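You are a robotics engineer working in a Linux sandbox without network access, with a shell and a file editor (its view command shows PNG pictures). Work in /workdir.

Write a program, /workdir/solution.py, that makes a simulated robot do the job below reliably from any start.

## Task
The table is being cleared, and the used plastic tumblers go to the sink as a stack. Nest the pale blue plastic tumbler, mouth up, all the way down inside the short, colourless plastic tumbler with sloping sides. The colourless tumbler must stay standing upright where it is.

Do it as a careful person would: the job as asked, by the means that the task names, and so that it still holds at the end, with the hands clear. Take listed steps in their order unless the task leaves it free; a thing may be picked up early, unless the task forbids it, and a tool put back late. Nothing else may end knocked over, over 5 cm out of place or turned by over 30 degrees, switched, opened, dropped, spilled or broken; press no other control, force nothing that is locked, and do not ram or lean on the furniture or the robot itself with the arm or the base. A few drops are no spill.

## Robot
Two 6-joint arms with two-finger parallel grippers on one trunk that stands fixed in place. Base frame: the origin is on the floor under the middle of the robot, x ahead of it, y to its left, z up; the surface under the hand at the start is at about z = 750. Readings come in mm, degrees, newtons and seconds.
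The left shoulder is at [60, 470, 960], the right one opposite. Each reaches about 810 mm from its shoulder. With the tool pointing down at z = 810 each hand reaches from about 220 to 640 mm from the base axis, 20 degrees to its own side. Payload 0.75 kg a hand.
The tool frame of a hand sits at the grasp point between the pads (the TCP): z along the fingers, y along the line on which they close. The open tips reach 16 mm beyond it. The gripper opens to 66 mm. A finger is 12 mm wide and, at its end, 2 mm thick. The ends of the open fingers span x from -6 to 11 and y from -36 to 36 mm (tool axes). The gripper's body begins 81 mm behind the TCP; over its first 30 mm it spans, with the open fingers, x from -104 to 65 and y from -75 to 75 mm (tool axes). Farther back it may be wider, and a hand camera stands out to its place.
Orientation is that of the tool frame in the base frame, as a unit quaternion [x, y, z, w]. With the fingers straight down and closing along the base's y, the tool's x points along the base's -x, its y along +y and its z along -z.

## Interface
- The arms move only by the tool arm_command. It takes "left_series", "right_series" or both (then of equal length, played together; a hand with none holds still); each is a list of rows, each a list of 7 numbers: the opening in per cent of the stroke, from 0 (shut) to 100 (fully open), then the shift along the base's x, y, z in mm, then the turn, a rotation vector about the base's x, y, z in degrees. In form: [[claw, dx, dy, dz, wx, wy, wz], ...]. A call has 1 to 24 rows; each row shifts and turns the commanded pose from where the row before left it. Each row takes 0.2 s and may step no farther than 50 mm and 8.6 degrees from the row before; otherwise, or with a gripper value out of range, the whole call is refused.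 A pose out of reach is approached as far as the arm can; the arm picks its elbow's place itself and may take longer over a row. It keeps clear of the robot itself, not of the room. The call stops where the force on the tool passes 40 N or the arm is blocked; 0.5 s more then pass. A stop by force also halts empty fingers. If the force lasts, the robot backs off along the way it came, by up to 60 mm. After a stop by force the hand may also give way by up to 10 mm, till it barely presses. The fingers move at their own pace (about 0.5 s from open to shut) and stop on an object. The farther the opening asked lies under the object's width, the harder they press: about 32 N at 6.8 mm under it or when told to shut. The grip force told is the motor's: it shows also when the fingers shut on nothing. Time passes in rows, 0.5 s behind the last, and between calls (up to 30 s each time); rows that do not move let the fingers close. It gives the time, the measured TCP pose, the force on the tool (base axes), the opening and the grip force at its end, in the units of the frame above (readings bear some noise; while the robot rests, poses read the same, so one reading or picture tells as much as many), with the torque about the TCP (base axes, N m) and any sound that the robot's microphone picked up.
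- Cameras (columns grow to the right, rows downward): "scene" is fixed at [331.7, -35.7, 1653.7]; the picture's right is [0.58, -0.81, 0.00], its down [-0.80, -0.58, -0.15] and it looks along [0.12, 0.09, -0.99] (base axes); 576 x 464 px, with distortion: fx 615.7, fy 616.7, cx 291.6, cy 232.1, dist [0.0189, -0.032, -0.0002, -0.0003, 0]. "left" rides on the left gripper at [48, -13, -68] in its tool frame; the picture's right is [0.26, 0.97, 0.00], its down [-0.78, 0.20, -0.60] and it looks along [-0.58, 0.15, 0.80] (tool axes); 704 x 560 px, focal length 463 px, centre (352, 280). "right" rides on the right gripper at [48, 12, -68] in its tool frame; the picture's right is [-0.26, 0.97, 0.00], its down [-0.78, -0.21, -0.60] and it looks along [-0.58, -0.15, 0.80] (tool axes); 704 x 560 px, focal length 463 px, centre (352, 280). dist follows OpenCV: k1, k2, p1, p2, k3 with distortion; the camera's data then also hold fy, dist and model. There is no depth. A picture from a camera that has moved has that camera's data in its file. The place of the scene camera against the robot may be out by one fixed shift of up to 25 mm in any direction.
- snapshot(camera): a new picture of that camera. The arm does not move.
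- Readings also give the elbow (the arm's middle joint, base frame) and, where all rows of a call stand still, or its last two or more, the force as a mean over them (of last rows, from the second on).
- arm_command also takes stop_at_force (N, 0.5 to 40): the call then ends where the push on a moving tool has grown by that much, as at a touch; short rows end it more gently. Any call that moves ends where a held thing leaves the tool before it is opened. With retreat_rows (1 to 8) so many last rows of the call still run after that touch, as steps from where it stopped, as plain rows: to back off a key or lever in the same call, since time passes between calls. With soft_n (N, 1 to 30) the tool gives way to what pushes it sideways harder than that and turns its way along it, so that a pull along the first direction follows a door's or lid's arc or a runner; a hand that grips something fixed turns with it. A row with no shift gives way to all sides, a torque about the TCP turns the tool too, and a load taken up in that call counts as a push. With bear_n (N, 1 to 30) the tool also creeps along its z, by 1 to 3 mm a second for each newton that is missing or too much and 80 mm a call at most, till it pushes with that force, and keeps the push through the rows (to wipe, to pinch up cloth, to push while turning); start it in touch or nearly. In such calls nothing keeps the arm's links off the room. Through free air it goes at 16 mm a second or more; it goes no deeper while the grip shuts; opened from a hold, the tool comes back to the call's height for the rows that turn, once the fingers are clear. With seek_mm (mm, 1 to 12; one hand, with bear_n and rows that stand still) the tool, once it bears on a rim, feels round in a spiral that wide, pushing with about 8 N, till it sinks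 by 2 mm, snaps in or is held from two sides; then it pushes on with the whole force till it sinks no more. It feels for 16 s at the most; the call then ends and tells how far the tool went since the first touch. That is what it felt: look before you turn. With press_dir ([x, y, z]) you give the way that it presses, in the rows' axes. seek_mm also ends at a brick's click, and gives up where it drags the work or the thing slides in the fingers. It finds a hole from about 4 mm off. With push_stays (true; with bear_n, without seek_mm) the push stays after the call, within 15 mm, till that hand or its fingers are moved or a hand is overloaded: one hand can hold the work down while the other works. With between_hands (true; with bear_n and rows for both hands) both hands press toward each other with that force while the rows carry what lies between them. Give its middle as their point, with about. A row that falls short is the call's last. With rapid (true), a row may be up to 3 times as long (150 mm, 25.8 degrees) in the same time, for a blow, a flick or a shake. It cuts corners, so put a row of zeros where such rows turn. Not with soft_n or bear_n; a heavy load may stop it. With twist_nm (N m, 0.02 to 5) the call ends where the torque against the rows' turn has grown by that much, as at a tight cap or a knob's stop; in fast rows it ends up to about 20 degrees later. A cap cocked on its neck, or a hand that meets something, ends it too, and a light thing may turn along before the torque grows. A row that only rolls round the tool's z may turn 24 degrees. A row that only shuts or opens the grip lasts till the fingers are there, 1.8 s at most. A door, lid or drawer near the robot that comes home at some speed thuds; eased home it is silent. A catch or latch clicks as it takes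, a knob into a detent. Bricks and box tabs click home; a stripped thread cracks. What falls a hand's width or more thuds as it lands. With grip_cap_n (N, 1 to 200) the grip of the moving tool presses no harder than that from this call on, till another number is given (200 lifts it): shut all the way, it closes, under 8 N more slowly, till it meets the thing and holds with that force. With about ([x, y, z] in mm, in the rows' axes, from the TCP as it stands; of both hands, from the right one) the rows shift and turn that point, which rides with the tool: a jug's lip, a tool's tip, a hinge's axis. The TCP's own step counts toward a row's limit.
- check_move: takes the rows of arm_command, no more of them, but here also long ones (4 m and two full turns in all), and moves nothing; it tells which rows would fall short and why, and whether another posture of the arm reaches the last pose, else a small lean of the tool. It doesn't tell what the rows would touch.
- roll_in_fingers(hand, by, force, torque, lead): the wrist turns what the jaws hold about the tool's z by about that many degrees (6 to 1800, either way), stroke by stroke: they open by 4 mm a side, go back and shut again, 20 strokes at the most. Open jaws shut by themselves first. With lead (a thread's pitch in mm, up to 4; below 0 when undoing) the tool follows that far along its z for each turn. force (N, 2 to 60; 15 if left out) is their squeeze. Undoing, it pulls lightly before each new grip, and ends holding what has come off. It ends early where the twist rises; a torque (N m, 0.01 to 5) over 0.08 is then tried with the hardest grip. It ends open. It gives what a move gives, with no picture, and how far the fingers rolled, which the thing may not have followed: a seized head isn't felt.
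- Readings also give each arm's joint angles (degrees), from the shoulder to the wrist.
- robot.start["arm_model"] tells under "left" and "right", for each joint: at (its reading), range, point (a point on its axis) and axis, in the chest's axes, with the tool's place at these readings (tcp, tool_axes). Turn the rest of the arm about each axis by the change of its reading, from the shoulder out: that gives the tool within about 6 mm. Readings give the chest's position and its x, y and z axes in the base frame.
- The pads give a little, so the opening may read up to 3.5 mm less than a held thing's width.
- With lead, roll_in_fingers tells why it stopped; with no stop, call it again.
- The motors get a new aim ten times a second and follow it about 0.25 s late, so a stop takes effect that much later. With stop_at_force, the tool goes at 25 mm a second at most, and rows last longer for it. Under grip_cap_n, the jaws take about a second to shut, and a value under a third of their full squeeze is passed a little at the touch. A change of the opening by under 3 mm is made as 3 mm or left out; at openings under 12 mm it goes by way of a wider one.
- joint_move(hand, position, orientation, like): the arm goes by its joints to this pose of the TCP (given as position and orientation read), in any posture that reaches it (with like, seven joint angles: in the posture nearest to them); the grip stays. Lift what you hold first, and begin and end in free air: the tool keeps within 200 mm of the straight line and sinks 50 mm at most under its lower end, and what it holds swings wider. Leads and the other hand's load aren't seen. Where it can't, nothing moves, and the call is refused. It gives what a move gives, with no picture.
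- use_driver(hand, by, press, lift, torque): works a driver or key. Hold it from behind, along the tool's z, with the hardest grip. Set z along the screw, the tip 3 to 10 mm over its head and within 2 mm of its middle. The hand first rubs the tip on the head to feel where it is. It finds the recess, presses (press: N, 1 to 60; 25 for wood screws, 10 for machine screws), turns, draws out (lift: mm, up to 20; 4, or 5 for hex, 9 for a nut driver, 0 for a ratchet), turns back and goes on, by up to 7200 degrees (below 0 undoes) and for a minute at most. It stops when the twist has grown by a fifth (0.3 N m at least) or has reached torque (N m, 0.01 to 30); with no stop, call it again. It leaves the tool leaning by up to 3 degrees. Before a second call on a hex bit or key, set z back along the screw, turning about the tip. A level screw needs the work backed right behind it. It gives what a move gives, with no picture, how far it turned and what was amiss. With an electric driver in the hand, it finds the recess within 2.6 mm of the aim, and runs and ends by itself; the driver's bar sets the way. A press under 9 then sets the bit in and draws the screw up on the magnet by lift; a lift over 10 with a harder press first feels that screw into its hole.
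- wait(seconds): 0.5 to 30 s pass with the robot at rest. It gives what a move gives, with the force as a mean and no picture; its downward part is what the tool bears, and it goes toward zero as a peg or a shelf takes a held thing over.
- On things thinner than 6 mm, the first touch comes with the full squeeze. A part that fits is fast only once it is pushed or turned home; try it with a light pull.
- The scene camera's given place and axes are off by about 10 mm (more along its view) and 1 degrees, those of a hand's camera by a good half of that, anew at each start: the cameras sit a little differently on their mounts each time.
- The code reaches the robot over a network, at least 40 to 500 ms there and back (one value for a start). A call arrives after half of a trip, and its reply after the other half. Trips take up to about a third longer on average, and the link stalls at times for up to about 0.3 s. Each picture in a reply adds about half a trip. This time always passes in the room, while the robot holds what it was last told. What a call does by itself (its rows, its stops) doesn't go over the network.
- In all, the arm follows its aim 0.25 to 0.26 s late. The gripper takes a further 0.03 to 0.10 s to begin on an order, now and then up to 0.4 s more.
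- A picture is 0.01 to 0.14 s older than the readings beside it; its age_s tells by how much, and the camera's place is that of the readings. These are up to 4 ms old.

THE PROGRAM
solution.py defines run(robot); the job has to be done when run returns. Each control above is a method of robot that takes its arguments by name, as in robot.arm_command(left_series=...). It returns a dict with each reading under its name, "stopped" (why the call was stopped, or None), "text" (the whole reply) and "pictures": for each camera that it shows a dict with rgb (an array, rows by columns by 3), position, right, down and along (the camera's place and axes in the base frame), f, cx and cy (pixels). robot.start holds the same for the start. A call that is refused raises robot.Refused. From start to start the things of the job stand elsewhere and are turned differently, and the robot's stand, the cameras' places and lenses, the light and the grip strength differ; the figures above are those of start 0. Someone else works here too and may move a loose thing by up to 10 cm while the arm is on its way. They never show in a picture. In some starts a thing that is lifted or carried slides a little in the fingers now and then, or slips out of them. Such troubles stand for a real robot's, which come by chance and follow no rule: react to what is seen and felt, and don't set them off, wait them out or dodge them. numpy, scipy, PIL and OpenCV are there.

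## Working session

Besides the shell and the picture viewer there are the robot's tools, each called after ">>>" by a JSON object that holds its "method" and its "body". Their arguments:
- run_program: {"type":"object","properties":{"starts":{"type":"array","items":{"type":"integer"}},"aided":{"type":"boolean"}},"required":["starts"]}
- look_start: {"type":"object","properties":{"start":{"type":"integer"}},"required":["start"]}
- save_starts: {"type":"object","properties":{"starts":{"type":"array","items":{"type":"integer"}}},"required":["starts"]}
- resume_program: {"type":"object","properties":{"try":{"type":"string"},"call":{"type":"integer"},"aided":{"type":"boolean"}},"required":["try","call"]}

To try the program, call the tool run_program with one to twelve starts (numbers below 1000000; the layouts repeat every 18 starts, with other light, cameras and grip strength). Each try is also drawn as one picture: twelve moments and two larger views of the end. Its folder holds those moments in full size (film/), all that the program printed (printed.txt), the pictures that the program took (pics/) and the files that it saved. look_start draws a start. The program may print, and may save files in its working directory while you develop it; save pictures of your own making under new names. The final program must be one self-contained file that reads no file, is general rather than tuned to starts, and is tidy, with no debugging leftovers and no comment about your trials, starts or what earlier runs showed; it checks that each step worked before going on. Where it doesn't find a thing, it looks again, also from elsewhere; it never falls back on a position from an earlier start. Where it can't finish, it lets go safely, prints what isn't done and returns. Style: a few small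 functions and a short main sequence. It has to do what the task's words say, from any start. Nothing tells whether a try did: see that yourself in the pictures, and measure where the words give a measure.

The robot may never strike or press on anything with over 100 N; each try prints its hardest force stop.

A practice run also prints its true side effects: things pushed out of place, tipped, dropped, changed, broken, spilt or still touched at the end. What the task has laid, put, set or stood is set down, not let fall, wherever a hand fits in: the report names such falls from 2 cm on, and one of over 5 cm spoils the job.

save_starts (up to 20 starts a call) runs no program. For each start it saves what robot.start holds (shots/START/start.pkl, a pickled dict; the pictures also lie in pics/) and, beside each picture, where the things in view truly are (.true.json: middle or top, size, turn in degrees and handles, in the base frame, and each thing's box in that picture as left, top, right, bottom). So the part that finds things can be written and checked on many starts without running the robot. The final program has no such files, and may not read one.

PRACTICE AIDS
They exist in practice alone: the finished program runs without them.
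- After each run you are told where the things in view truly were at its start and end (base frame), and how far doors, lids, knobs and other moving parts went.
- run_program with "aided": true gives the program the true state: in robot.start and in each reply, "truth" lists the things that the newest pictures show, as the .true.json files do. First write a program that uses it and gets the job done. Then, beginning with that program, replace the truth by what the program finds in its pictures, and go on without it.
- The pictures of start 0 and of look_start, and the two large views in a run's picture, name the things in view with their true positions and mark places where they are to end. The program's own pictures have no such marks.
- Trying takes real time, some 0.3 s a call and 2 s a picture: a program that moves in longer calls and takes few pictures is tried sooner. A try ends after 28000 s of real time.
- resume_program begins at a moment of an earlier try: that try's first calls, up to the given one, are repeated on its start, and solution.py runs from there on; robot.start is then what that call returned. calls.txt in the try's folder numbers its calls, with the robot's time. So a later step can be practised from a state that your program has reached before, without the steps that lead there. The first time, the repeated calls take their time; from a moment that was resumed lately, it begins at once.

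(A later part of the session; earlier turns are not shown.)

```bash
cd /workdir && cat dev/build.sh && wc -l dev/main.py && sed -n 1,420p dev/main.py
```

```text
cd /workdir; cat dev/main.py dev/hook.py > solution.py
821 dev/main.py
"""Nest the pale blue tumbler in the short colourless one.

One hand pinches the blue tumbler's wall and carries it; the camera of the other hand
watches both tumblers and steers it in. Lengths are in mm, in the base frame.
"""
from collections import namedtuple
from contextlib import suppress
from itertools import product

import cv2
import numpy as np
from scipy.spatial.transform import Rotation

UP = np.array([0.0, 0.0, 1.0])
TABLE = 750.0

# A tumbler's height, its bright rim and floor ring as (radius, height), and its outer wall.
Shape = namedtuple("Shape", "name height rim ring wall")
BLUE = Shape("blue", 105.0, (34.25, 104.0), (20.25, 2.8), ((25.6, 1.4), (31.35, 72.0)))
CLEAR = Shape("colourless", 85.0, (34.25, 84.0), (20.3, 3.0), ((25.45, 1.6), (31.25, 58.0)))
RIM, RING, WALL = 0, 1, 2
FOUND, SURE = 0.45, 0.72   # shares of an outline that must show: where it is expected, and anywhere

SEAT = 32.0            # the blue foot wedges on the colourless wall this far above the table
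ENTERED = 79.0         # from this height on it is inside the mouth
CARRY_HEIGHT = 122.0   # of the blue foot above the table
SWING_HEIGHT = 170.0   # the same while it is turned upright
OPEN = 66.0            # the gripper's full opening
ATTEMPTS = 8
BITES = {20: 30.0, 30: 27.0, 40: 23.0, 50: 18.0}   # lean of the tool: depth of its tips in the mouth
EASY = 12.0            # degrees to spare in every joint are enough
# Points on the outside of the fingers and the gripper's body, in the tool frame.
GRIPPER = np.array([(x, y, z) for z in (-81, -130) for x, y in
                    ((-104, -40), (-104, 40), (-40, -75), (-40, 75), (-40, 0), (65, -75), (65, 75))]
                   + [(-10, y, z) for y, z in ((-25, 16), (25, 16), (-45, -30), (45, -30))], float)
# The corners of an open finger's silhouette in its own camera, in the tool frame.
FINGER = np.array([(-5.7, 33, -14.9), (-1.2, 33, 15.1), (9.2, 33, 15.1), (9.2, 35, 15.1), (14, 41.2, -4.9)])

# A tumbler as seen: the middle of its foot, its axis, and the share of its outline that showed.
Sight = namedtuple("Sight", "foot axis seen", defaults=(UP, 0.0))


def unit(v):
    return v / np.linalg.norm(v, axis=-1, keepdims=True)


def angle(a, b):
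    return np.degrees(np.arccos(np.clip(a @ b, -1, 1)))


def bearing(way):
    return np.degrees(np.arctan2(way[1], way[0]))


def towards(heading):
    return np.array([np.cos(np.radians(heading)), np.sin(np.radians(heading)), 0])


def on_table(point):
    return np.array([point[0], point[1], TABLE])


def stands(place):
    return place.axis[2] > 0.5


def lying(middle, heading):
    """The blue tumbler on its side, with its mouth toward heading."""
    axis = unit(towards(heading) + 0.09 * UP)
    return Sight(on_table(middle) + 30 * UP - BLUE.height / 2 * axis, axis)


def turn_onto(a, b):
    """The shortest rotation that takes direction a to direction b."""
    return Rotation.align_vectors([b], [a])[0].as_matrix()


# ---------------------------------------------------------------- seeing

class View:
    """A picture with its camera. Plastic is brighter in blue, bluer or less red than what is behind it."""

    def __init__(self, picture):
        self.data = picture
        self.eye = np.array(picture["position"], float)
        self.axes = np.array([picture[k] for k in ("right", "down", "along")], float)
        self.rgb = cv2.GaussianBlur(picture["rgb"].astype(np.float32), (0, 0), 0.7)
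        red, _, blue = cv2.split(np.log(self.rgb + 0.5 * np.median(self.rgb[..., 2]) + 5))
        self.light = np.dstack([blue, 1.3 * (blue - red), -0.7 * red])

    def project(self, points):
        local = (points - self.eye) @ self.axes.T
        xy = local[..., :2] / np.maximum(local[..., 2:], 1.0)
        k1, k2 = self.data.get("dist", (0, 0))[:2]
        r2 = np.minimum((xy ** 2).sum(-1, keepdims=True), 1.0)
        focal = self.data["f"], self.data.get("fy", self.data["f"])
        return xy * (1 + k1 * r2 + k2 * r2 ** 2) * focal + (self.data["cx"], self.data["cy"]) - 0.5

    def scale(self, points):
        """Pixels to the mm at these points."""
        return self.data["f"] / np.maximum((points - self.eye) @ self.axes[2], 30.0)

    def shows(self, pixels):
        return ((pixels > 2) & (pixels < np.array(self.rgb.shape[1::-1]) - 3)).all(-1)


def sample(image, pixels):
    return cv2.remap(image, pixels.astype(np.float32), None, cv2.INTER_LINEAR,
                     borderMode=cv2.BORDER_REPLICATE)


def outline(view, shape, feet, axes, count):
    """Points, steps to the next and kinds along the rim, floor ring and silhouette, for each foot and axis."""
    height = ((view.eye - feet) * axes).sum(1, keepdims=True)
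    across = view.eye - feet - height * axes
    distance = np.linalg.norm(across, axis=1, keepdims=True) + 1e-6
    front, axis = (across / distance)[:, None], axes[..., None, :]
    side = np.cross(axis, front)
    (r0, z0), (r1, z1) = shape.wall
    slope = (r1 - r0) / (z1 - z0)
    graze = np.arccos(np.minimum((r0 + slope * (height - z0)) / distance, 1.0))

    def arc(radius, z, turn):
        cos, sin = np.cos(turn)[..., None], np.sin(turn)[..., None]
        step = radius * (turn[..., -1:, None] - turn[..., :1, None]) / turn.shape[-1]
        return feet[:, None] + z * axis + radius * (cos * front + sin * side), step * (cos * side - sin * front)

    def flank(sign):
        (low, _), (high, _) = arc(r0, z0, sign * graze), arc(r1, z1, sign * graze)
        share = np.linspace(0.1, 0.95, count // 4)[:, None]
        return low + share * (high - low), sign * np.sin(graze[..., None]) * (high - low) * np.gradient(share, axis=0)

    near = graze * np.linspace(-0.8, 0.8, count // 4)
    parts = [arc(*shape.rim, np.arange(count) * 2 * np.pi / count),
             arc(*shape.ring, np.arange(count // 2) * 4 * np.pi / count),
             arc(r0, z0, np.where(height > 0, near, np.pi - near)), flank(1), flank(-1)]
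    kinds = np.repeat([RIM, RING, WALL], [count, count // 2, 3 * (count // 4)])
    points, tangents = (np.concatenate(part, axis=1) for part in zip(*parts))
    return points, tangents, kinds


def in_picture(view, points, tangents):
    """Pixels of outline points, the normals there, pointing out, and the length that each stands for."""
    pixels = view.project(points)
    along = (view.project(points + 0.05 * tangents) - pixels) / 0.05 + 1e-9
    lengths = np.linalg.norm(along, axis=-1)
    return pixels, along[..., ::-1] * (-1, 1) / lengths[..., None], lengths / view.scale(points)


def contrast(image, pixels, steps, kinds):
    """How well pixels lie on a bright line (rim, ring) or on the edge of a brighter body."""
    inner, middle, outer = (sample(image, pixels + k * steps) for k in (-1, 0, 1))
    line = middle - (inner + outer) / 2 - 0.3 * np.abs(inner - outer)
    edge = sample(image, pixels - 0.5 * steps) - sample(image, pixels + 0.5 * steps)
    both = np.where(kinds[..., None] == WALL, edge, line)
    return np.maximum(np.maximum(both[..., 0], both[..., 1]), both[..., 2])


def match(view, shape, feet, axes):
    """How well the tumbler's outline roughly matches the picture, for each foot and axis."""
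    image = cv2.GaussianBlur(view.light, (0, 0), max(0.6, np.median(view.scale(feet))))
    axes, scores = np.broadcast_to(axes, feet.shape), []
    for first in range(0, len(feet), 5000):
        batch = slice(first, first + 5000)
        points, tangents, kinds = outline(view, shape, feet[batch], axes[batch], 24)
        pixels, normals, lengths = in_picture(view, points, tangents)
        steps = normals * np.maximum(2.5, 4 * view.scale(points))[..., None]
        votes = np.clip(contrast(image, pixels, steps, kinds), -0.03, 0.08) * view.shows(pixels)
        scores.append((votes * lengths) @ np.array([1.0, 0.8, 0.6])[kinds])
    return np.concatenate(scores)


def best_feet(view, shape, feet, axis, keep):
    """The few distinct places among feet where the tumbler's outline matches best."""
    feet = feet[view.shows(view.project(feet + shape.height * axis)) | view.shows(view.project(feet))]
    if not len(feet):
        return []
    scores, pixels, found = match(view, shape, feet, axis), view.project(feet + shape.height * axis), []
    while len(found) < keep and scores.max() > 0:
        found.append(feet[scores.argmax()])
        scores[np.linalg.norm(pixels - pixels[scores.argmax()], axis=1) < 8 * view.scale(found[-1])] = 0
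    return found


def nearest_edges(view, pixels, normals, kinds, scale, reach):
    """For each outline pixel: the way along its normal to the edge, and the edge's strength."""
    offsets = np.linspace(-1, 1, 41) * np.maximum(reach * scale, 1.5)[:, None]
    probes = pixels[:, None] + offsets[..., None] * normals[:, None]
    steps = (normals * np.maximum(2.0, 1.8 * scale)[:, None])[:, None]
    beside = normals[:, None, ::-1] * (-1, 1)
    votes = np.mean([contrast(view.light, probes + k * beside, steps, kinds[:, None])
                     for k in (-1.5, 0, 1.5)], axis=0)
    peak = (votes * (1 - 0.3 * np.linspace(-1, 1, 41) ** 2)).argmax(1)
    rows = np.arange(len(pixels))
    return offsets[rows, peak], votes[rows, peak] * ((peak > 0) & (peak < 40) & view.shows(pixels))


def fit(view, shape, foot, axis, lean=6.0):
    """Refine a tumbler's place, and its axis by about lean degrees, on the picture's edges."""
    first_axis = axis
    for reach in (6, 5, 4, 3, 2, 2, 1.5, 1.5):
        (points,), (tangents,), kinds = outline(view, shape, foot[None], axis, 96)
        pixels, normals, lengths = in_picture(view, points, tangents)
        scale = view.scale(points)
        way, strength = nearest_edges(view, pixels, normals, kinds, scale, reach)
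        tilts = np.linalg.svd(axis[None])[2][1:]
        middle = foot + shape.height / 2 * axis
        motions = [*np.eye(3), *(np.radians(np.cross(t, points - middle)) for t in tilts)]
        slopes = np.array([((view.project(points + m) - pixels) * normals).sum(1) for m in motions]).T
        slack = np.maximum(0.5, max(0.15 * reach, 0.4) * scale)
        prior = np.array([20, 20, 20, lean, lean]) ** -2.0
        pull = np.r_[0, 0, 0, np.degrees(tilts @ np.cross(axis, first_axis))]
        step = np.zeros(5)
        for _ in range(6):
            miss = (way - slopes @ step) / slack
            weights = lengths / 2 * np.clip(strength / 0.08, 0, 1) / (1 + miss ** 2) ** 1.5 / slack ** 2
            step = np.linalg.solve((slopes.T * weights) @ slopes + np.diag(prior),
                                   (slopes.T * weights) @ way + prior * pull)
        axis = Rotation.from_rotvec(step[3:] @ tilts, degrees=True).apply(axis)
        foot = middle + step[:3] - shape.height / 2 * axis
    good = (np.abs(miss) < 1.5) & (strength > 0.03)
    return Sight(foot, axis, np.average(good, weights=lengths))


def grid(*spans):
    """All combinations of (from, to, step)."""
    ticks = [np.arange(low, high + 1e-6, step) for low, high, step in spans]
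    return np.stack(np.meshgrid(*ticks), -1).reshape(-1, len(spans))


def swivel(view, shape, sight, pivot):
    """A new fit after trying other axes through the point at height pivot."""
    tilts = grid((-16, 16, 2), (-16, 16, 2)) @ np.linalg.svd(sight.axis[None])[2][1:]
    axes = Rotation.from_rotvec(tilts, degrees=True).apply(sight.axis)
    feet = sight.foot + pivot * (sight.axis - axes)
    best = match(view, shape, feet, axes).argmax()
    return fit(view, shape, feet[best], axes[best])


def clearest(sights):
    return max(sights, key=lambda sight: sight.seen)


def best_sight(view, shape, foot, axis, spread):
    """The best fit within about spread of an expected place and axis."""
    sights = [fit(view, shape, foot, axis)]
    if sights[0].seen > 0.8:
        return sights[0]
    ray = np.linalg.svd(unit(foot + shape.height / 2 * axis - view.eye)[None])[2]
    feet = foot + grid((-24, 24, 8), *[(-spread, spread, 2.5)] * 2) @ ray
    sights += [fit(view, shape, start, axis) for start in best_feet(view, shape, feet, axis, 3)]
    sights += [swivel(view, shape, sight, pivot) for sight in sights for pivot in (0, shape.height)]
    sight = clearest(sights)
    return clearest([sight, fit(view, shape, sight.foot, sight.axis)])


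def find_near(view, shape, foot, axis, spread):
    """The tumbler near an expected place and axis, or None."""
    sight = best_sight(view, shape, foot, axis, spread)
    return sight if sight.seen > FOUND else None


def camera_offset(view, position, rotation):
    """How far, in the tool frame, the open fingers appear from where the given mount puts them."""
    share = np.linspace(0.08, 0.92, 10)[:, None]
    points = np.concatenate([FINGER[i] + share * (FINGER[i + 1] - FINGER[i]) for i in (0, 1, 3)])
    tangents = np.repeat(unit(np.diff(FINGER, axis=0))[[0, 1, 3]], len(share), axis=0)
    points, tangents = np.r_[points, points * (1, -1, 1)], np.r_[tangents, tangents * (-1, 1, -1)]
    warmth = 2 * np.log(view.rgb[..., 0] + 8) - np.log(view.rgb[..., 2] + 8)
    offset = np.zeros(3)
    for step, count in ((2.0, 10), (0.8, 6), (0.3, 6)):
        offsets = offset + grid(*[(-count * step, count * step, step)] * 3)
        pixels, normals, _ = in_picture(view, position + (points + offsets[:, None]) @ rotation.T,
                                        tangents @ rotation.T)
        image, steps = cv2.GaussianBlur(warmth, (0, 0), 2.5 * step), (4 * step + 1) * normals
        scores = np.tanh((sample(image, pixels - steps) - sample(image, pixels + steps)) / 0.5).mean(1)
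        offset = offsets[scores.argmax()]
    return offset


def tint(view, shape, sight):
    """How much bluer it is just inside the silhouette than just outside."""
    pixels = view.project(outline(view, shape, sight.foot[None], sight.axis, 48)[0][0])
    hull = cv2.convexHull(pixels.astype(np.float32))[:, 0]
    middle = view.project(sight.foot + 0.6 * shape.height * sight.axis)
    colours = np.log(sample(view.rgb, middle + np.multiply.outer([0.85, 1.15], hull - middle)) + 3)
    inside, outside = colours[..., 2] - colours[..., 0]
    return np.median(inside - 0.5 * outside)


def standing_tumblers(view):
    """The tumblers standing anywhere on the table in this picture, by shape."""
    lean, heights = (1.5, (0, 0, 1)) if view.eye[2] > 1300 else (6.0, (-15, 15, 15))
    feet = grid((130, 700, 2.5), (-470, 470, 2.5), heights) + TABLE * UP
    found = []
    for foot in best_feet(view, CLEAR, feet, UP, 5) + best_feet(view, BLUE, feet, UP, 5):
        shape, sight = max(((s, fit(view, s, foot, UP, lean)) for s in (CLEAR, BLUE)),
                           key=lambda pair: pair[1].seen)
        if sight.seen < SURE:
            continue
        top = sight.foot + shape.height * sight.axis
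        clear, blue = (fit(view, s, top - s.height * sight.axis, sight.axis, lean) for s in (CLEAR, BLUE))
        blueness = (tint(view, shape, sight) - 0.2 + 0.6 * (blue.seen - clear.seen)
                    + 0.02 * (angle(clear.axis, UP) - angle(blue.axis, UP)))
        found.append((sight.seen, BLUE, blue) if blueness > 0 else (sight.seen, CLEAR, clear))
    return {shape: Sight(on_table(sight.foot)) for _, shape, sight in sorted(found, key=lambda f: f[0])}


def fallen_tumbler(view):
    """The blue tumbler lying on the table, or None. It is sought where the picture is bluer than around."""
    middles = grid((130, 700, 4), (-470, 470, 4), (30, 30, 1)) + TABLE * UP
    middles = middles[view.shows(view.project(middles))]
    columns, rows = view.project(middles).round().astype(int).T
    size = int(25 * np.median(view.scale(middles)))
    bluer = cv2.blur(view.light[..., 1], (size, size)) - cv2.blur(view.light[..., 1], (4 * size, 4 * size))
    middles = middles[np.argsort(bluer[rows, columns])[-3000:]]
    sights = []
    for heading in range(0, 360, 10):
        axis = lying(middles[0], heading).axis
        feet = best_feet(view, BLUE, middles - BLUE.height / 2 * axis, axis, 2)
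        sights += [fit(view, BLUE, foot, axis) for foot in feet]
    sight = clearest([sight for sight in sights if tint(view, BLUE, sight) > 0] + [Sight(middles[0])])
    log("fallen", sight.foot, sight.axis, sight.seen, tint(view, BLUE, sight))
    if sight.seen < 0.6:
        return None
    return lying(sight.foot + BLUE.height / 2 * sight.axis, bearing(sight.axis))


def free_spots(view):
    """Places in front of the robot with bare wood of one colour all around."""
    spots = grid((260, 580, 40), (-200, 200, 40), (TABLE, TABLE, 1))
    patches = view.project(spots[:, None] + grid((-60, 60, 20), (-60, 60, 20), (0, 0, 1)))
    colours = np.log(sample(cv2.blur(view.rgb, (5, 5)), patches) + 10)
    usual = np.median(colours, axis=1, keepdims=True)
    even = (np.abs(colours - usual).max((1, 2)) < 0.33) & (np.abs(np.diff(colours - usual)).max((1, 2)) < 0.2)
    return spots[even & (np.diff(usual).max((1, 2)) < -0.13) & view.shows(patches).all(1)]


# ---------------------------------------------------------------- moving

class Trouble(Exception):
    """A step did not work."""


class Hand:
    """One arm with its gripper and camera."""

    def __init__(self, robot, name):
        self.robot, self.name, self.side = robot, name, 1 if name == "left" else -1
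        self.shoulder = np.array([60.0, 470.0 * self.side, 960.0])
        self.claw, self.offset = 100.0, np.zeros(3)
        self.grasp = self.taken_at = None
        self.bearings, self.misses = [], []   # the sides it has watched from, the grasps it did not get
        self.read(robot.start)

    def read(self, reply):
        self.position = np.array(reply[self.name + "_position"])
        self.rotation = Rotation.from_quat(reply[self.name + "_orientation"]).as_matrix()
        self.opening = reply[self.name + "_opening"]

    def command(self, control, **arguments):
        try:
            reply = control(**arguments)
        except self.robot.Refused as refusal:
            raise Trouble(f"a move of the {self.name} hand was refused: {refusal}")
        self.read(reply)
        if reply["stopped"]:
            raise Trouble(f"the {self.name} hand was stopped: {reply['stopped']}")

    def view(self):
        view = View(self.robot.snapshot(camera=self.name)["pictures"][self.name])
        view.eye -= self.rotation @ self.offset
        return view

    def calibrate(self):
        """Find the camera's true place on the hand from the open fingers in its picture."""
        self.offset = np.zeros(3)
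        self.offset = camera_offset(self.view(), self.position, self.rotation)
        log("offset", self.name, self.offset)

    def play(self, rows):
        for first in range(0, len(rows), 24):
            self.command(self.robot.arm_command, **{self.name + "_series": rows[first:first + 24]})

    def shift(self, way, turn=np.eye(3), pace=30.0):
        """Shift and turn the tool, by at most pace in a row."""
        turn = Rotation.from_matrix(turn).as_rotvec(degrees=True)
        count = int(max(np.linalg.norm(way) / pace, np.linalg.norm(turn) / 7)) + 1
        self.play([[self.claw, *(np.r_[way, turn] / count).tolist()]] * count)

    def move(self, position, rotation, within=None, pace=30.0):
        """Go straight to a pose; with within, make up for the soft joints till that near."""
        for _ in range(3):
            self.shift(position - self.position, rotation @ self.rotation.T, pace)
            if within is None or np.linalg.norm(position - self.position) < within:
                return

    def swing(self, position, rotation):
        """Go to a pose by the joints, through free air."""
        self.command(self.robot.joint_move, hand=self.name, position=position.tolist(),
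                     orientation=Rotation.from_matrix(rotation).as_quat().tolist(),
                     like=self.joints(position, rotation)[0].tolist())

    def grip(self, opening):
        self.claw = 100.0 * opening / OPEN
        self.play([[self.claw, 0, 0, 0, 0, 0, 0]] * 3)

    def holds(self):
        return self.claw == 0 and self.opening > 1.5

    def joints(self, position, rotation):
        """Joint angles for one pose or many, and the length that the arm has to spare there."""
        upper, fore = 305.9, 300.0
        x, y, z = (position - 199.7 * rotation[..., 2] - self.shoulder).T
        spare = upper + fore - np.sqrt(x ** 2 + y ** 2 + z ** 2)
        span, waist = np.clip(upper + fore - spare, 50, upper + fore - 0.1), np.arctan2(y, x)
        lift = np.arctan2(np.hypot(x, y), z) - np.arccos((upper ** 2 + span ** 2 - fore ** 2) / (2 * upper * span))
        bend = np.arccos((span ** 2 - upper ** 2 - fore ** 2) / (2 * upper * fore))
        forearm = Rotation.from_euler("ZY", np.stack([waist, lift + bend], -1))
        roll, pitch, spin = (forearm.inv() * Rotation.from_matrix(rotation)).as_euler("ZYZ").T
```

```bash
cd /workdir && sed -n 420,900p dev/main.py; cat dev/hook.py; cat dev/drop.py
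```

```text
        roll, pitch, spin = (forearm.inv() * Rotation.from_matrix(rotation)).as_euler("ZYZ").T
        angles = np.degrees(np.stack([waist, lift, 0 * lift, bend, roll, pitch, spin], -1))
        angles[..., [0, 4, 6]] *= -self.side
        return angles + (0, -11.2, 0, 11.2, 0, 0, 0), spare

    def ease(self, position, rotation, wind=None):
        """Roughly the degrees left to a joint limit or singular posture; wind is the last joint's sign."""
        angles, spare = self.joints(position, rotation)
        _, lift, _, bend, roll, pitch, spin = angles.T
        return np.min([(spare - 8) / 2.5, 66 - lift, lift + 60, 165 - bend, 120 - abs(roll), pitch - 10,
                       120 - pitch, 170 - abs(spin), wind * spin if wind else 90 + 0 * spin], axis=0)

    def aimed(self, eye, target):
        """The pose that puts the camera at eye, looking at target, with the hand above it."""
        along = unit(target - eye)
        right = unit(np.cross(UP, along))
        mount = np.array([[0.256, 0.967, 0], [-0.775, 0.205, -0.597], [-0.577, 0.153, 0.802]])
        mount *= np.outer([self.side, 1, 1], [1, self.side, 1])
        axes = np.column_stack([right, np.cross(along, right), along])
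        rotation = Rotation.from_matrix(axes @ mount).as_matrix()
        return eye - rotation @ (47.7, -12.7 * self.side, -68.2), rotation

    def park(self):
        """Up and out to its own side, fingers down and open."""
        if self.position[2] < 980:
            self.shift((1000 - self.position[2]) * UP, pace=20)
        if self.claw < 100:
            self.grip(OPEN)
        place = np.array([320.0, 380.0 * self.side, 1090.0])
        if np.linalg.norm(place - self.position) > 50:
            self.swing(place, np.diag([-1.0, 1.0, -1.0]))


# ---------------------------------------------------------------- planning

# How a hand holds the blue tumbler: its foot and axis in the tool frame, the opening that frees it,
# the sign of the last joint (0: any), and what speaks against this grasp.
Grasp = namedtuple("Grasp", "hand foot axis gape wind cost")


def pinch(hand, lean, wind):
    """A grasp on the wall at the hand's own side, leaning with the camera over the mouth.

    Leaning fingers reach farther, but span a longer arc of wall, on which the tumbler tends to turn.
    """
    bite, flare = BITES[lean], np.radians(3.5)
    sin, cos = np.sin(np.radians(lean)), np.cos(np.radians(lean))
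    up, ahead, outward = np.array([sin, 0, -cos]), np.array([cos, 0, sin]), np.array([0, -hand.side, 0])
    back, front = bite * np.tan(np.radians(lean + 8.5)), 10.4 * cos
    rim = FINGER[1] * (1, 0, 1) + bite * up + (front - back) / 2 * ahead
    axis = np.cos(flare) * up - np.sin(flare) * outward
    foot = rim - 32.5 * hand.side * np.cross(axis, ahead) - BLUE.height * axis
    return Grasp(hand, foot, axis, 36.0, wind, ((lean - 20) / 7) ** 2 + (wind > 0))


def clasp(hand, lean):
    """A grasp across the body, at lean degrees to the axis; with lean below 0 the camera is at the foot's side."""
    axis = np.array([np.sin(np.radians(lean)), 0, -np.cos(np.radians(lean))])
    return Grasp(hand, (0, 0, 4) - 50 * axis, axis, OPEN, 0, 0.0)


def held_pose(grasp, place, heading):
    """The tool's pose when the grasped tumbler is at place; upright, the fingers point along heading."""
    ahead = unit(np.cross((0, -grasp.axis[0], 0), grasp.axis))
    in_tool = np.array([ahead, np.cross(grasp.axis, ahead), grasp.axis])
    yaw = Rotation.from_rotvec(np.multiply.outer(heading, UP), degrees=True).as_matrix()
    rotation = turn_onto(UP, place.axis) @ yaw @ in_tool
    return place.foot - rotation @ grasp.foot, rotation


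def best_heading(grasp, place, clear):
    """The ease and heading that suit best from place up to the carrying height, sparing the other tumbler."""
    hand = grasp.hand
    liked = bearing(place.foot - hand.shoulder) + 30 * hand.side
    headings = liked + np.arange(-130, 71, 10) * hand.side if stands(place) else np.array([bearing(place.axis)])
    positions, rotations = held_pose(grasp, place, headings)
    lift = TABLE + CARRY_HEIGHT - place.foot[2] if grasp.wind else SWING_HEIGHT
    ease = np.min([hand.ease(positions + rise * UP, rotations, grasp.wind) for rise in (0, lift)], axis=0)
    x, y, z = (positions[..., None] + rotations @ GRIPPER.T - clear.foot[:, None]).swapaxes(0, 1)
    room = np.minimum(np.maximum(np.hypot(x, y) - 35, z - CLEAR.height) - 8, z).min(1)
    return max(zip(np.minimum(np.minimum(ease, room), EASY) - stands(place) * abs(headings - liked) / 100, headings))


def best_grasp(grasps, places, clear):
    """The merit of the grasp that suits all these places best, and that grasp."""
    def merit(grasp):
        return min(best_heading(grasp, place, clear)[0] for place in places) - grasp.cost

    return max(((merit(grasp), grasp) for grasp in grasps), key=lambda option: option[0])


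def pinches(hands):
    return [pinch(*choice) for choice in product(hands, BITES, (-1, 1))]


def route(grasps, blue, goal, relays, clear):
    """A grasp and where to carry: to goal, or to a relay from which another grasp goes on more easily."""
    grasps = [g._replace(cost=g.cost + 1.5 * g.hand.misses.count(tuple(g.axis)) ** 2) for g in grasps]
    merit, grasp = best_grasp(grasps, [blue, goal], clear)
    options = [(merit + 3, grasp, goal)]
    for relay in relays if merit + 3 < EASY else []:
        first, grasp = best_grasp(grasps, [blue, relay], clear)
        options.append((min(first, best_grasp(grasps, [relay, goal], clear)[0]), grasp, relay))
    log("plan", blue.foot, clear.foot, options[0][0], max(o[0] for o in options))
    merit, grasp, place = max(options, key=lambda option: option[0])
    if merit + grasp.cost < -5:
        raise Trouble("the tumblers are out of reach")
    return grasp, place


def plan(hands, blue, clear, spots):
    """The next grasp and where it takes the blue tumbler: to its seat, or first onto its foot."""
    spots = spots[np.linalg.norm(spots - clear.foot, axis=1) > 130]
    if stands(blue):
        return route(pinches(hands), blue, Sight(clear.foot + SEAT * UP), map(Sight, spots), clear)
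    handy = (400, np.copysign(160, blue.foot[1]), TABLE)
    spot = min(spots, key=lambda spot: np.linalg.norm(spot - handy), default=on_table(blue.foot))
    clasps = [clasp(*choice) for choice in product(hands, (-50, -60, -75, 105, 120))]
    return route(clasps, blue, Sight(spot), [lying(spot, heading) for heading in range(0, 360, 30)], clear)


def watch(watcher, place, heading):
    """Bring the free hand's camera beside the other hand's heading, from a new side if it can."""
    options = []
    for side in range(0, 360, 10):
        eye = place + 235 * towards(side) + 305 * UP
        pose = watcher.aimed(eye, place + 120 * UP)
        apart = (watcher.side * (side - heading)) % 360
        ease = min(watcher.ease(*pose), (eye[0] - 200) / 4, apart, (125 - apart) / 2, EASY)
        tried = sum(abs(side - old) < 25 for old in watcher.bearings)
        options.append((ease + 3 * towards(side)[1] * watcher.side - 4 * tried, side, pose))
    _, side, pose = max(options)
    watcher.bearings.append(side)
    watcher.swing(*pose)


# ---------------------------------------------------------------- steps

def looks(robot, hands):
    """Views of the table: the scene camera's, then each hand's in two directions."""
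    yield View(robot.snapshot(camera="scene")["pictures"]["scene"])
    for (x, y), hand in product(((450, 100), (330, -50)), hands):
        eye = np.array([330.0, 280.0 * hand.side, 1170.0])
        hand.swing(*hand.aimed(eye, np.array([x, y * hand.side, TABLE + 50])))
        view = hand.view()
        hand.park()
        yield view


def survey(robot, hands):
    """The blue tumbler, the colourless one and free spots. A tumbler seen alone may be the stack of both."""
    found, views = {}, []
    for view in looks(robot, hands):
        views.append(view)
        found = standing_tumblers(view) | found
        if BLUE not in found and (fallen := fallen_tumbler(view)):
            found[BLUE] = fallen
        if len(found) == 2:
            break
    clear = found.get(CLEAR, found.get(BLUE))
    if clear is None or not stands(clear):
        raise Trouble("the colourless tumbler was not seen standing on the table")
    blue = found.get(BLUE, clear)
    return blue, clear, free_spots(views[0])


def take(grasp, blue, clear):
    """Grasp the blue tumbler, steered by the hand's own camera. Gives how far off it was found."""
    hand, heading = grasp.hand, best_heading(grasp, blue, clear)[1]
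    position, rotation = held_pose(grasp, blue, heading)
    hand.misses.append(tuple(grasp.axis))
    hand.swing(position + (CARRY_HEIGHT + 10) * UP, rotation)
    hand.calibrate()
    sight, spread, rise = blue, 55, CARRY_HEIGHT
    for _ in range(10):
        # From close by, much of the tumbler is hidden or out of the picture.
        sight = find_near(hand.view(), BLUE, sight.foot, sight.axis, spread) or (rise < 10 and sight)
        if not sight or angle(sight.axis, blue.axis) > 20:
            raise Trouble("the blue tumbler is not where it was seen")
        level = turn_onto(sight.axis, blue.axis)
        foot = hand.position + level @ (sight.foot - hand.position)
        position, rotation = held_pose(grasp, Sight(foot, blue.axis), heading)
        height, miss = hand.position[2] - position[2], np.linalg.norm((position - hand.position)[:2])
        log("pick", position - hand.position, sight.axis * 57.3, sight.seen)
        if height < 2.5 and miss < 4:
            break
        hand.claw, spread = 100.0 * grasp.gape / OPEN, 25
        if height > 15 and (height > 65 or miss > 6):
            rise = 50 if miss < 15 else 70
        else:
            rise = 0 if height < 15 else 6
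        hand.move(position + rise * UP, level.T @ rotation, pace=15)
    else:
        raise Trouble("the fingers did not get to the blue tumbler")
    hand.grasp, hand.taken_at = grasp, (hand.position, hand.rotation)
    hand.grip(0)
    log("shut", hand.opening, foot - blue.foot)
    if not hand.holds():
        raise Trouble("the fingers shut on nothing")
    hand.misses.pop()
    return (foot - blue.foot) * (1 if np.linalg.norm(foot - blue.foot) < 45 else UP)


def carry(hand, position, rotation):
    """Lift the held tumbler and carry it to above this pose. A clasped one turns far, so it goes by the joints."""
    above = position + (CARRY_HEIGHT if hand.grasp.wind else SWING_HEIGHT) * UP
    if hand.position[2] < above[2] - 12:
        hand.move(np.r_[hand.position[:2], above[2]], hand.rotation, within=12)
        log("lifted", hand.opening)
    if not hand.grasp.wind:
        with suppress(Trouble):
            hand.swing(above, rotation)
    hand.move(above, rotation, within=15)
    log("carried", hand.opening)
    if not hand.holds():
        raise Trouble("the blue tumbler slipped out of the fingers")


def let_go(hand):
    """Open and draw back: up out of the mouth, or from around the body the way that the fingers lie."""
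    hand.grip(24 if hand.grasp.wind else OPEN)
    hand.shift(90 * (UP if hand.grasp.wind else -hand.rotation[:, 2]), pace=15)


def set_down(hand, position, rotation):
    """Put the held tumbler on the table, with the tool at this pose."""
    carry(hand, position, rotation)
    try:
        hand.move(position + 25 * UP, rotation, pace=12)
        hand.move(position - 4 * UP, rotation, pace=6)
    finally:
        log("set", hand.position - position, hand.opening)
        let_go(hand)


def find_held(view, hand):
    """The blue tumbler in the other hand's fingers, where it may have swung round."""
    sights = []
    for swing in (0, 15, -15, 30):
        rotation = hand.rotation @ Rotation.from_euler("y", swing, degrees=True).as_matrix()
        foot, axis = hand.position + rotation @ hand.grasp.foot, rotation @ hand.grasp.axis
        sights.append(best_sight(view, BLUE, foot, axis, 45))
        if sights[-1].seen > SURE:
            break
    if clearest(sights).seen < FOUND:
        raise Trouble("the blue tumbler is not seen in the fingers")
    return clearest(sights)


def find_target(view, place, spread):
    """The colourless tumbler, still standing near place."""
    target = find_near(view, CLEAR, place.foot, place.axis, spread)
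    if target is None or abs(target.foot[2] - TABLE) > 45 or angle(target.axis, UP) > 15:
        raise Trouble("the colourless tumbler is not where it was seen")
    return target


def height_in(blue, clear):
    """How high the blue foot is above the colourless one's."""
    return (blue.foot - clear.foot) @ clear.axis


def step_down(hand, blue, target):
    """A step toward the seat that keeps the farther from the rim the worse the tumblers line up.

    Gives where the blue tumbler should then be.
    """
    level = turn_onto(target.axis, UP)
    offset, turn = level @ (blue.foot - target.foot), turn_onto(level @ blue.axis, UP)
    log("lower", offset, level @ blue.axis * 57.3, blue.seen, target.seen, hand.opening, truth=1)
    goal = max(offset[2] - 20, min(SEAT - 1, offset[2] - 3))
    if offset[2] > ENTERED:
        error = max(np.linalg.norm(offset[:2]), 1.5 * angle(blue.axis, target.axis))
        goal = max(goal, CLEAR.height + min(4 * error - 14, 40))
    position, rotation, lever = hand.position, hand.rotation, -hand.rotation @ hand.grasp.foot
    with suppress(Trouble):   # joint friction can pass for a touch; the next picture tells
        hand.shift(goal * UP - offset + turn @ lever - lever, turn, pace=10)
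    if not hand.holds():
        raise Trouble("the blue tumbler slipped out of the fingers")
    turned = hand.rotation @ rotation.T
    return Sight(blue.foot + hand.position - position + lever - turned @ lever, turned @ blue.axis)


def enter(hand, watcher, place):
    """Steer the held tumbler's foot into the mouth of the one at place. Gives both as last seen."""
    view = watcher.view()
    target, blue = find_target(view, place, 60), find_held(view, hand)
    for _ in range(15):
        if height_in(blue, target) <= ENTERED:
            return blue, target
        expected = step_down(hand, blue, target)
        view = watcher.view()
        blue = find_near(view, BLUE, expected.foot, expected.axis, 20) or find_held(view, hand)
        if height_in(blue, target) > CLEAR.height + 3:
            target = find_target(view, target, 20)
    raise Trouble("the blue tumbler did not go into the mouth")


def sink(hand, watcher, blue, target):
    """Lower the entered tumbler till it is at its seat or goes no farther."""
    heights = [CLEAR.height] * 2 + [height_in(blue, target)]
    while SEAT + 1 < heights[-1] < heights[-3] - 1:
        expected = step_down(hand, blue, target)
        blue = find_near(watcher.view(), BLUE, expected.foot, expected.axis, 20) or expected
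        heights.append(height_in(blue, target))
    log("sunk", np.array(heights), truth=1)


def find_stack(view, place):
    """The blue tumbler and the colourless one around it, near place."""
    clear = best_sight(view, CLEAR, place.foot, place.axis, 45)
    blue = best_sight(view, BLUE, place.foot + SEAT * place.axis, place.axis, 45)
    pairs = [(best_sight(view, BLUE, clear.foot + rise * clear.axis, clear.axis, 20), clear) for rise in (SEAT, 60)]
    pairs.append((blue, fit(view, CLEAR, blue.foot - SEAT * blue.axis, blue.axis)))
    pairs = [(blue, clear) for blue, clear in pairs
             if blue.seen > 0.6 and clear.seen > FOUND and SEAT - 10 < height_in(blue, clear) < CLEAR.height]
    if not pairs:
        raise Trouble("the blue tumbler is not seen in the colourless one")
    blue, clear = max(pairs, key=lambda pair: pair[0].seen + pair[1].seen)
    log("end", turn_onto(clear.axis, UP) @ (blue.foot - clear.foot), angle(blue.axis, clear.axis), clear.seen, blue.seen, truth=1)
    return blue, clear


def seated(blue, clear):
    return np.linalg.norm(blue.foot - clear.foot - SEAT * clear.axis) < 4.5


def nest(hand, watcher, place):
    """Lower the held tumbler to its seat and let go. Tells whether it is then seen to sit there.

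    Once inside it is not lifted again, since it wedges and would take the other along.
    """
    blue, target = enter(hand, watcher, place)
    try:
        sink(hand, watcher, blue, target)
    finally:
        let_go(hand)
    return seated(*find_stack(watcher.view(), target))


def other(hands, hand):
    return hands[hands[0] is hand]


def settle(hands, place):
    """Look whether the blue tumbler is in the one at place already; if it sticks there, guide it home."""
    stuck = Sight(place.foot + 60 * UP)
    grasp = best_grasp(pinches(hands), [stuck], place)[1]
    watcher, heading = other(hands, grasp.hand), best_heading(grasp, stuck, place)[1]
    watch(watcher, place.foot, heading)
    blue, clear = find_stack(watcher.view(), place)
    if seated(blue, clear):
        return True
    take(grasp, Sight(place.foot + blue.foot - clear.foot), place)
    return nest(grasp.hand, watcher, clear)


def withdraw(hands):
    """Put back what a hand still holds, and take both hands clear of the table and the scene camera."""
    for hand in sorted(hands, key=Hand.holds):
        if hand.holds():
            set_down(hand, *hand.taken_at)
        hand.park()


def attempt(robot, hands):
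    """One go at the job from whatever state it is in. Tells whether the job is done."""
    withdraw(hands)
    blue, clear, spots = survey(robot, hands)
    if stands(blue) and np.linalg.norm(blue.foot - clear.foot) < 55:
        return settle(hands, clear)
    grasp, goal = plan(hands, blue, clear, spots)
    hand, watcher, heading = grasp.hand, other(hands, grasp.hand), best_heading(grasp, goal, clear)[1]
    log("grasp", grasp.hand.name, round(angle(grasp.axis, -UP)), grasp.wind, goal.foot, goal.axis)
    position, rotation = held_pose(grasp, goal, heading)
    bias = take(grasp, blue, clear)
    if np.linalg.norm(goal.foot - clear.foot) > 55:
        set_down(hand, position + bias, rotation)
        return False
    carry(hand, position + bias - SEAT * UP, rotation)
    place = Sight(on_table(clear.foot + bias))
    watch(watcher, place.foot, heading)
    return nest(hand, watcher, place)


def tried(step, *arguments):
    """What a step gives, or None after printing what went wrong in it."""
    try:
        return step(*arguments)
    except Trouble as trouble:
        print(f"Trouble: {trouble}.")
        log("TROUBLE", trouble)


def run(robot):
    hands = Hand(robot, "left"), Hand(robot, "right")
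    done = any(tried(attempt, robot, hands) for _ in range(ATTEMPTS))
    tried(withdraw, hands)
    if done:
        print("Done: the blue tumbler sits all the way down in the colourless one.")
    else:
        print("Not done: the blue tumbler is not seen to sit all the way down in the colourless one.")


import pickle, time, traceback
np.set_printoptions(precision=1, suppress=True, linewidth=250)
_last = {}
def _fmt(a):
    if isinstance(a, np.ndarray):
        return '[' + ' '.join(f'{x:.2f}' if np.abs(a).max() <= 1 else f'{x:.1f}' for x in a.ravel()) + ']'
    if isinstance(a, (float, np.floating)): return f'{a:.1f}' if abs(a) > 1 else f'{a:.2f}'
    if isinstance(a, tuple): return '(' + ' '.join(map(_fmt, a)) + ')'
    return str(a)
def log(*a, truth=0):
    t = ''
    if truth and _last.get('truth'):
        T = {o['name'].split()[0]: o for o in _last['truth'] if 'tumbler' in o['name']}
        if 'blue' in T and 'short' in T:
            b, s = T['blue'], T['short']
            t = f"| T mid {np.array(b['centre']) - np.r_[s['centre'][:2], 802.5]} tilt {b['tilt']} {s['tilt']} s {s['centre'][:2]}"
    _lines.append(' '.join([f"{_last.get('n', 0)}@{_last.get('clock', 0)}", *map(_fmt, a), t]))
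_lines = []
class _Proxy:
    def __init__(s, r): s._r = r; s.start = r.start; s.Refused = r.Refused; s.calls = []
    def __getattr__(s, n):
        f = getattr(s._r, n)
        def g(**k):
            try: out = f(**k)
            except Exception as e:
                log('REFUSED', n, e); raise
            s.calls.append((n, k, {a: b for a, b in out.items() if a != 'pictures'}))
            _last.update(clock=out.get('clock'), n=len(s.calls))
            if out.get('pictures'): _last['truth'] = out.get('truth')
            if out.get('stopped'): log('STOPPED', n, out['stopped'])
            if 'sound' in out['text'] or 'heard' in out['text']: log('SOUND', [l for l in out['text'].split('\n') if 'sound' in l or 'heard' in l])
            return out
        return g
_finds = []
_best_sight = best_sight
def best_sight(view, shape, foot, axis, spread):
    t = time.process_time(); out = _best_sight(view, shape, foot, axis, spread)
    d = {k: v for k, v in view.data.items() if k != 'rgb'}
    _finds.append(dict(n=_last.get('n'), pic=d, png=cv2.imencode('.png', view.data['rgb'])[1], eye=view.eye.copy(), shape=shape.name,
                       foot=foot, axis=axis, spread=spread, out=tuple(out), truth=_last.get('truth'), t=time.process_time() - t,
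                       who=[f.name for f in traceback.extract_stack()[-4:-1]]))
    return out
_run = run
def run(robot):
    p = _Proxy(robot)
    try: _run(p)
    except Exception: _lines.append(traceback.format_exc()[-600:]); print(_lines[-1][-200:])
    pickle.dump(p.calls, open('calls.pkl', 'wb'))
    pickle.dump(_finds, open('finds.pkl', 'wb'))
    open('log.txt', 'w').write('\n'.join(_lines) + '\n')


_carry = carry
_state = {}
def carry(hand, position, rotation):
    """dev: let go during the first carry"""
    if _state: return _carry(hand, position, rotation)
    _state['done'] = 1
    rng = np.random.default_rng(int(abs(hand.position[0] * 1000)))
    hand.shift(rng.uniform(80, 125) * UP)
    way = (position - hand.position) * (1, 1, 0) * rng.uniform(0, 0.45)
    turn = Rotation.from_rotvec(towards(rng.uniform(0, 360)) * rng.uniform(22, 32), degrees=True).as_matrix()
    hand.shift(way, turn)
    hand.grip(30); hand.robot.wait(seconds=1)
    log("dropped")
    raise Trouble("dropped on purpose")
_survey = survey
def survey(robot, hands):
    try: return _survey(robot, hands)
    finally:
        t = [o for o in _last.get('truth') or [] if o['name'].startswith('blue pl')]
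        log("truly", t and (t[0]['centre'], t[0].get('tilt')))
```

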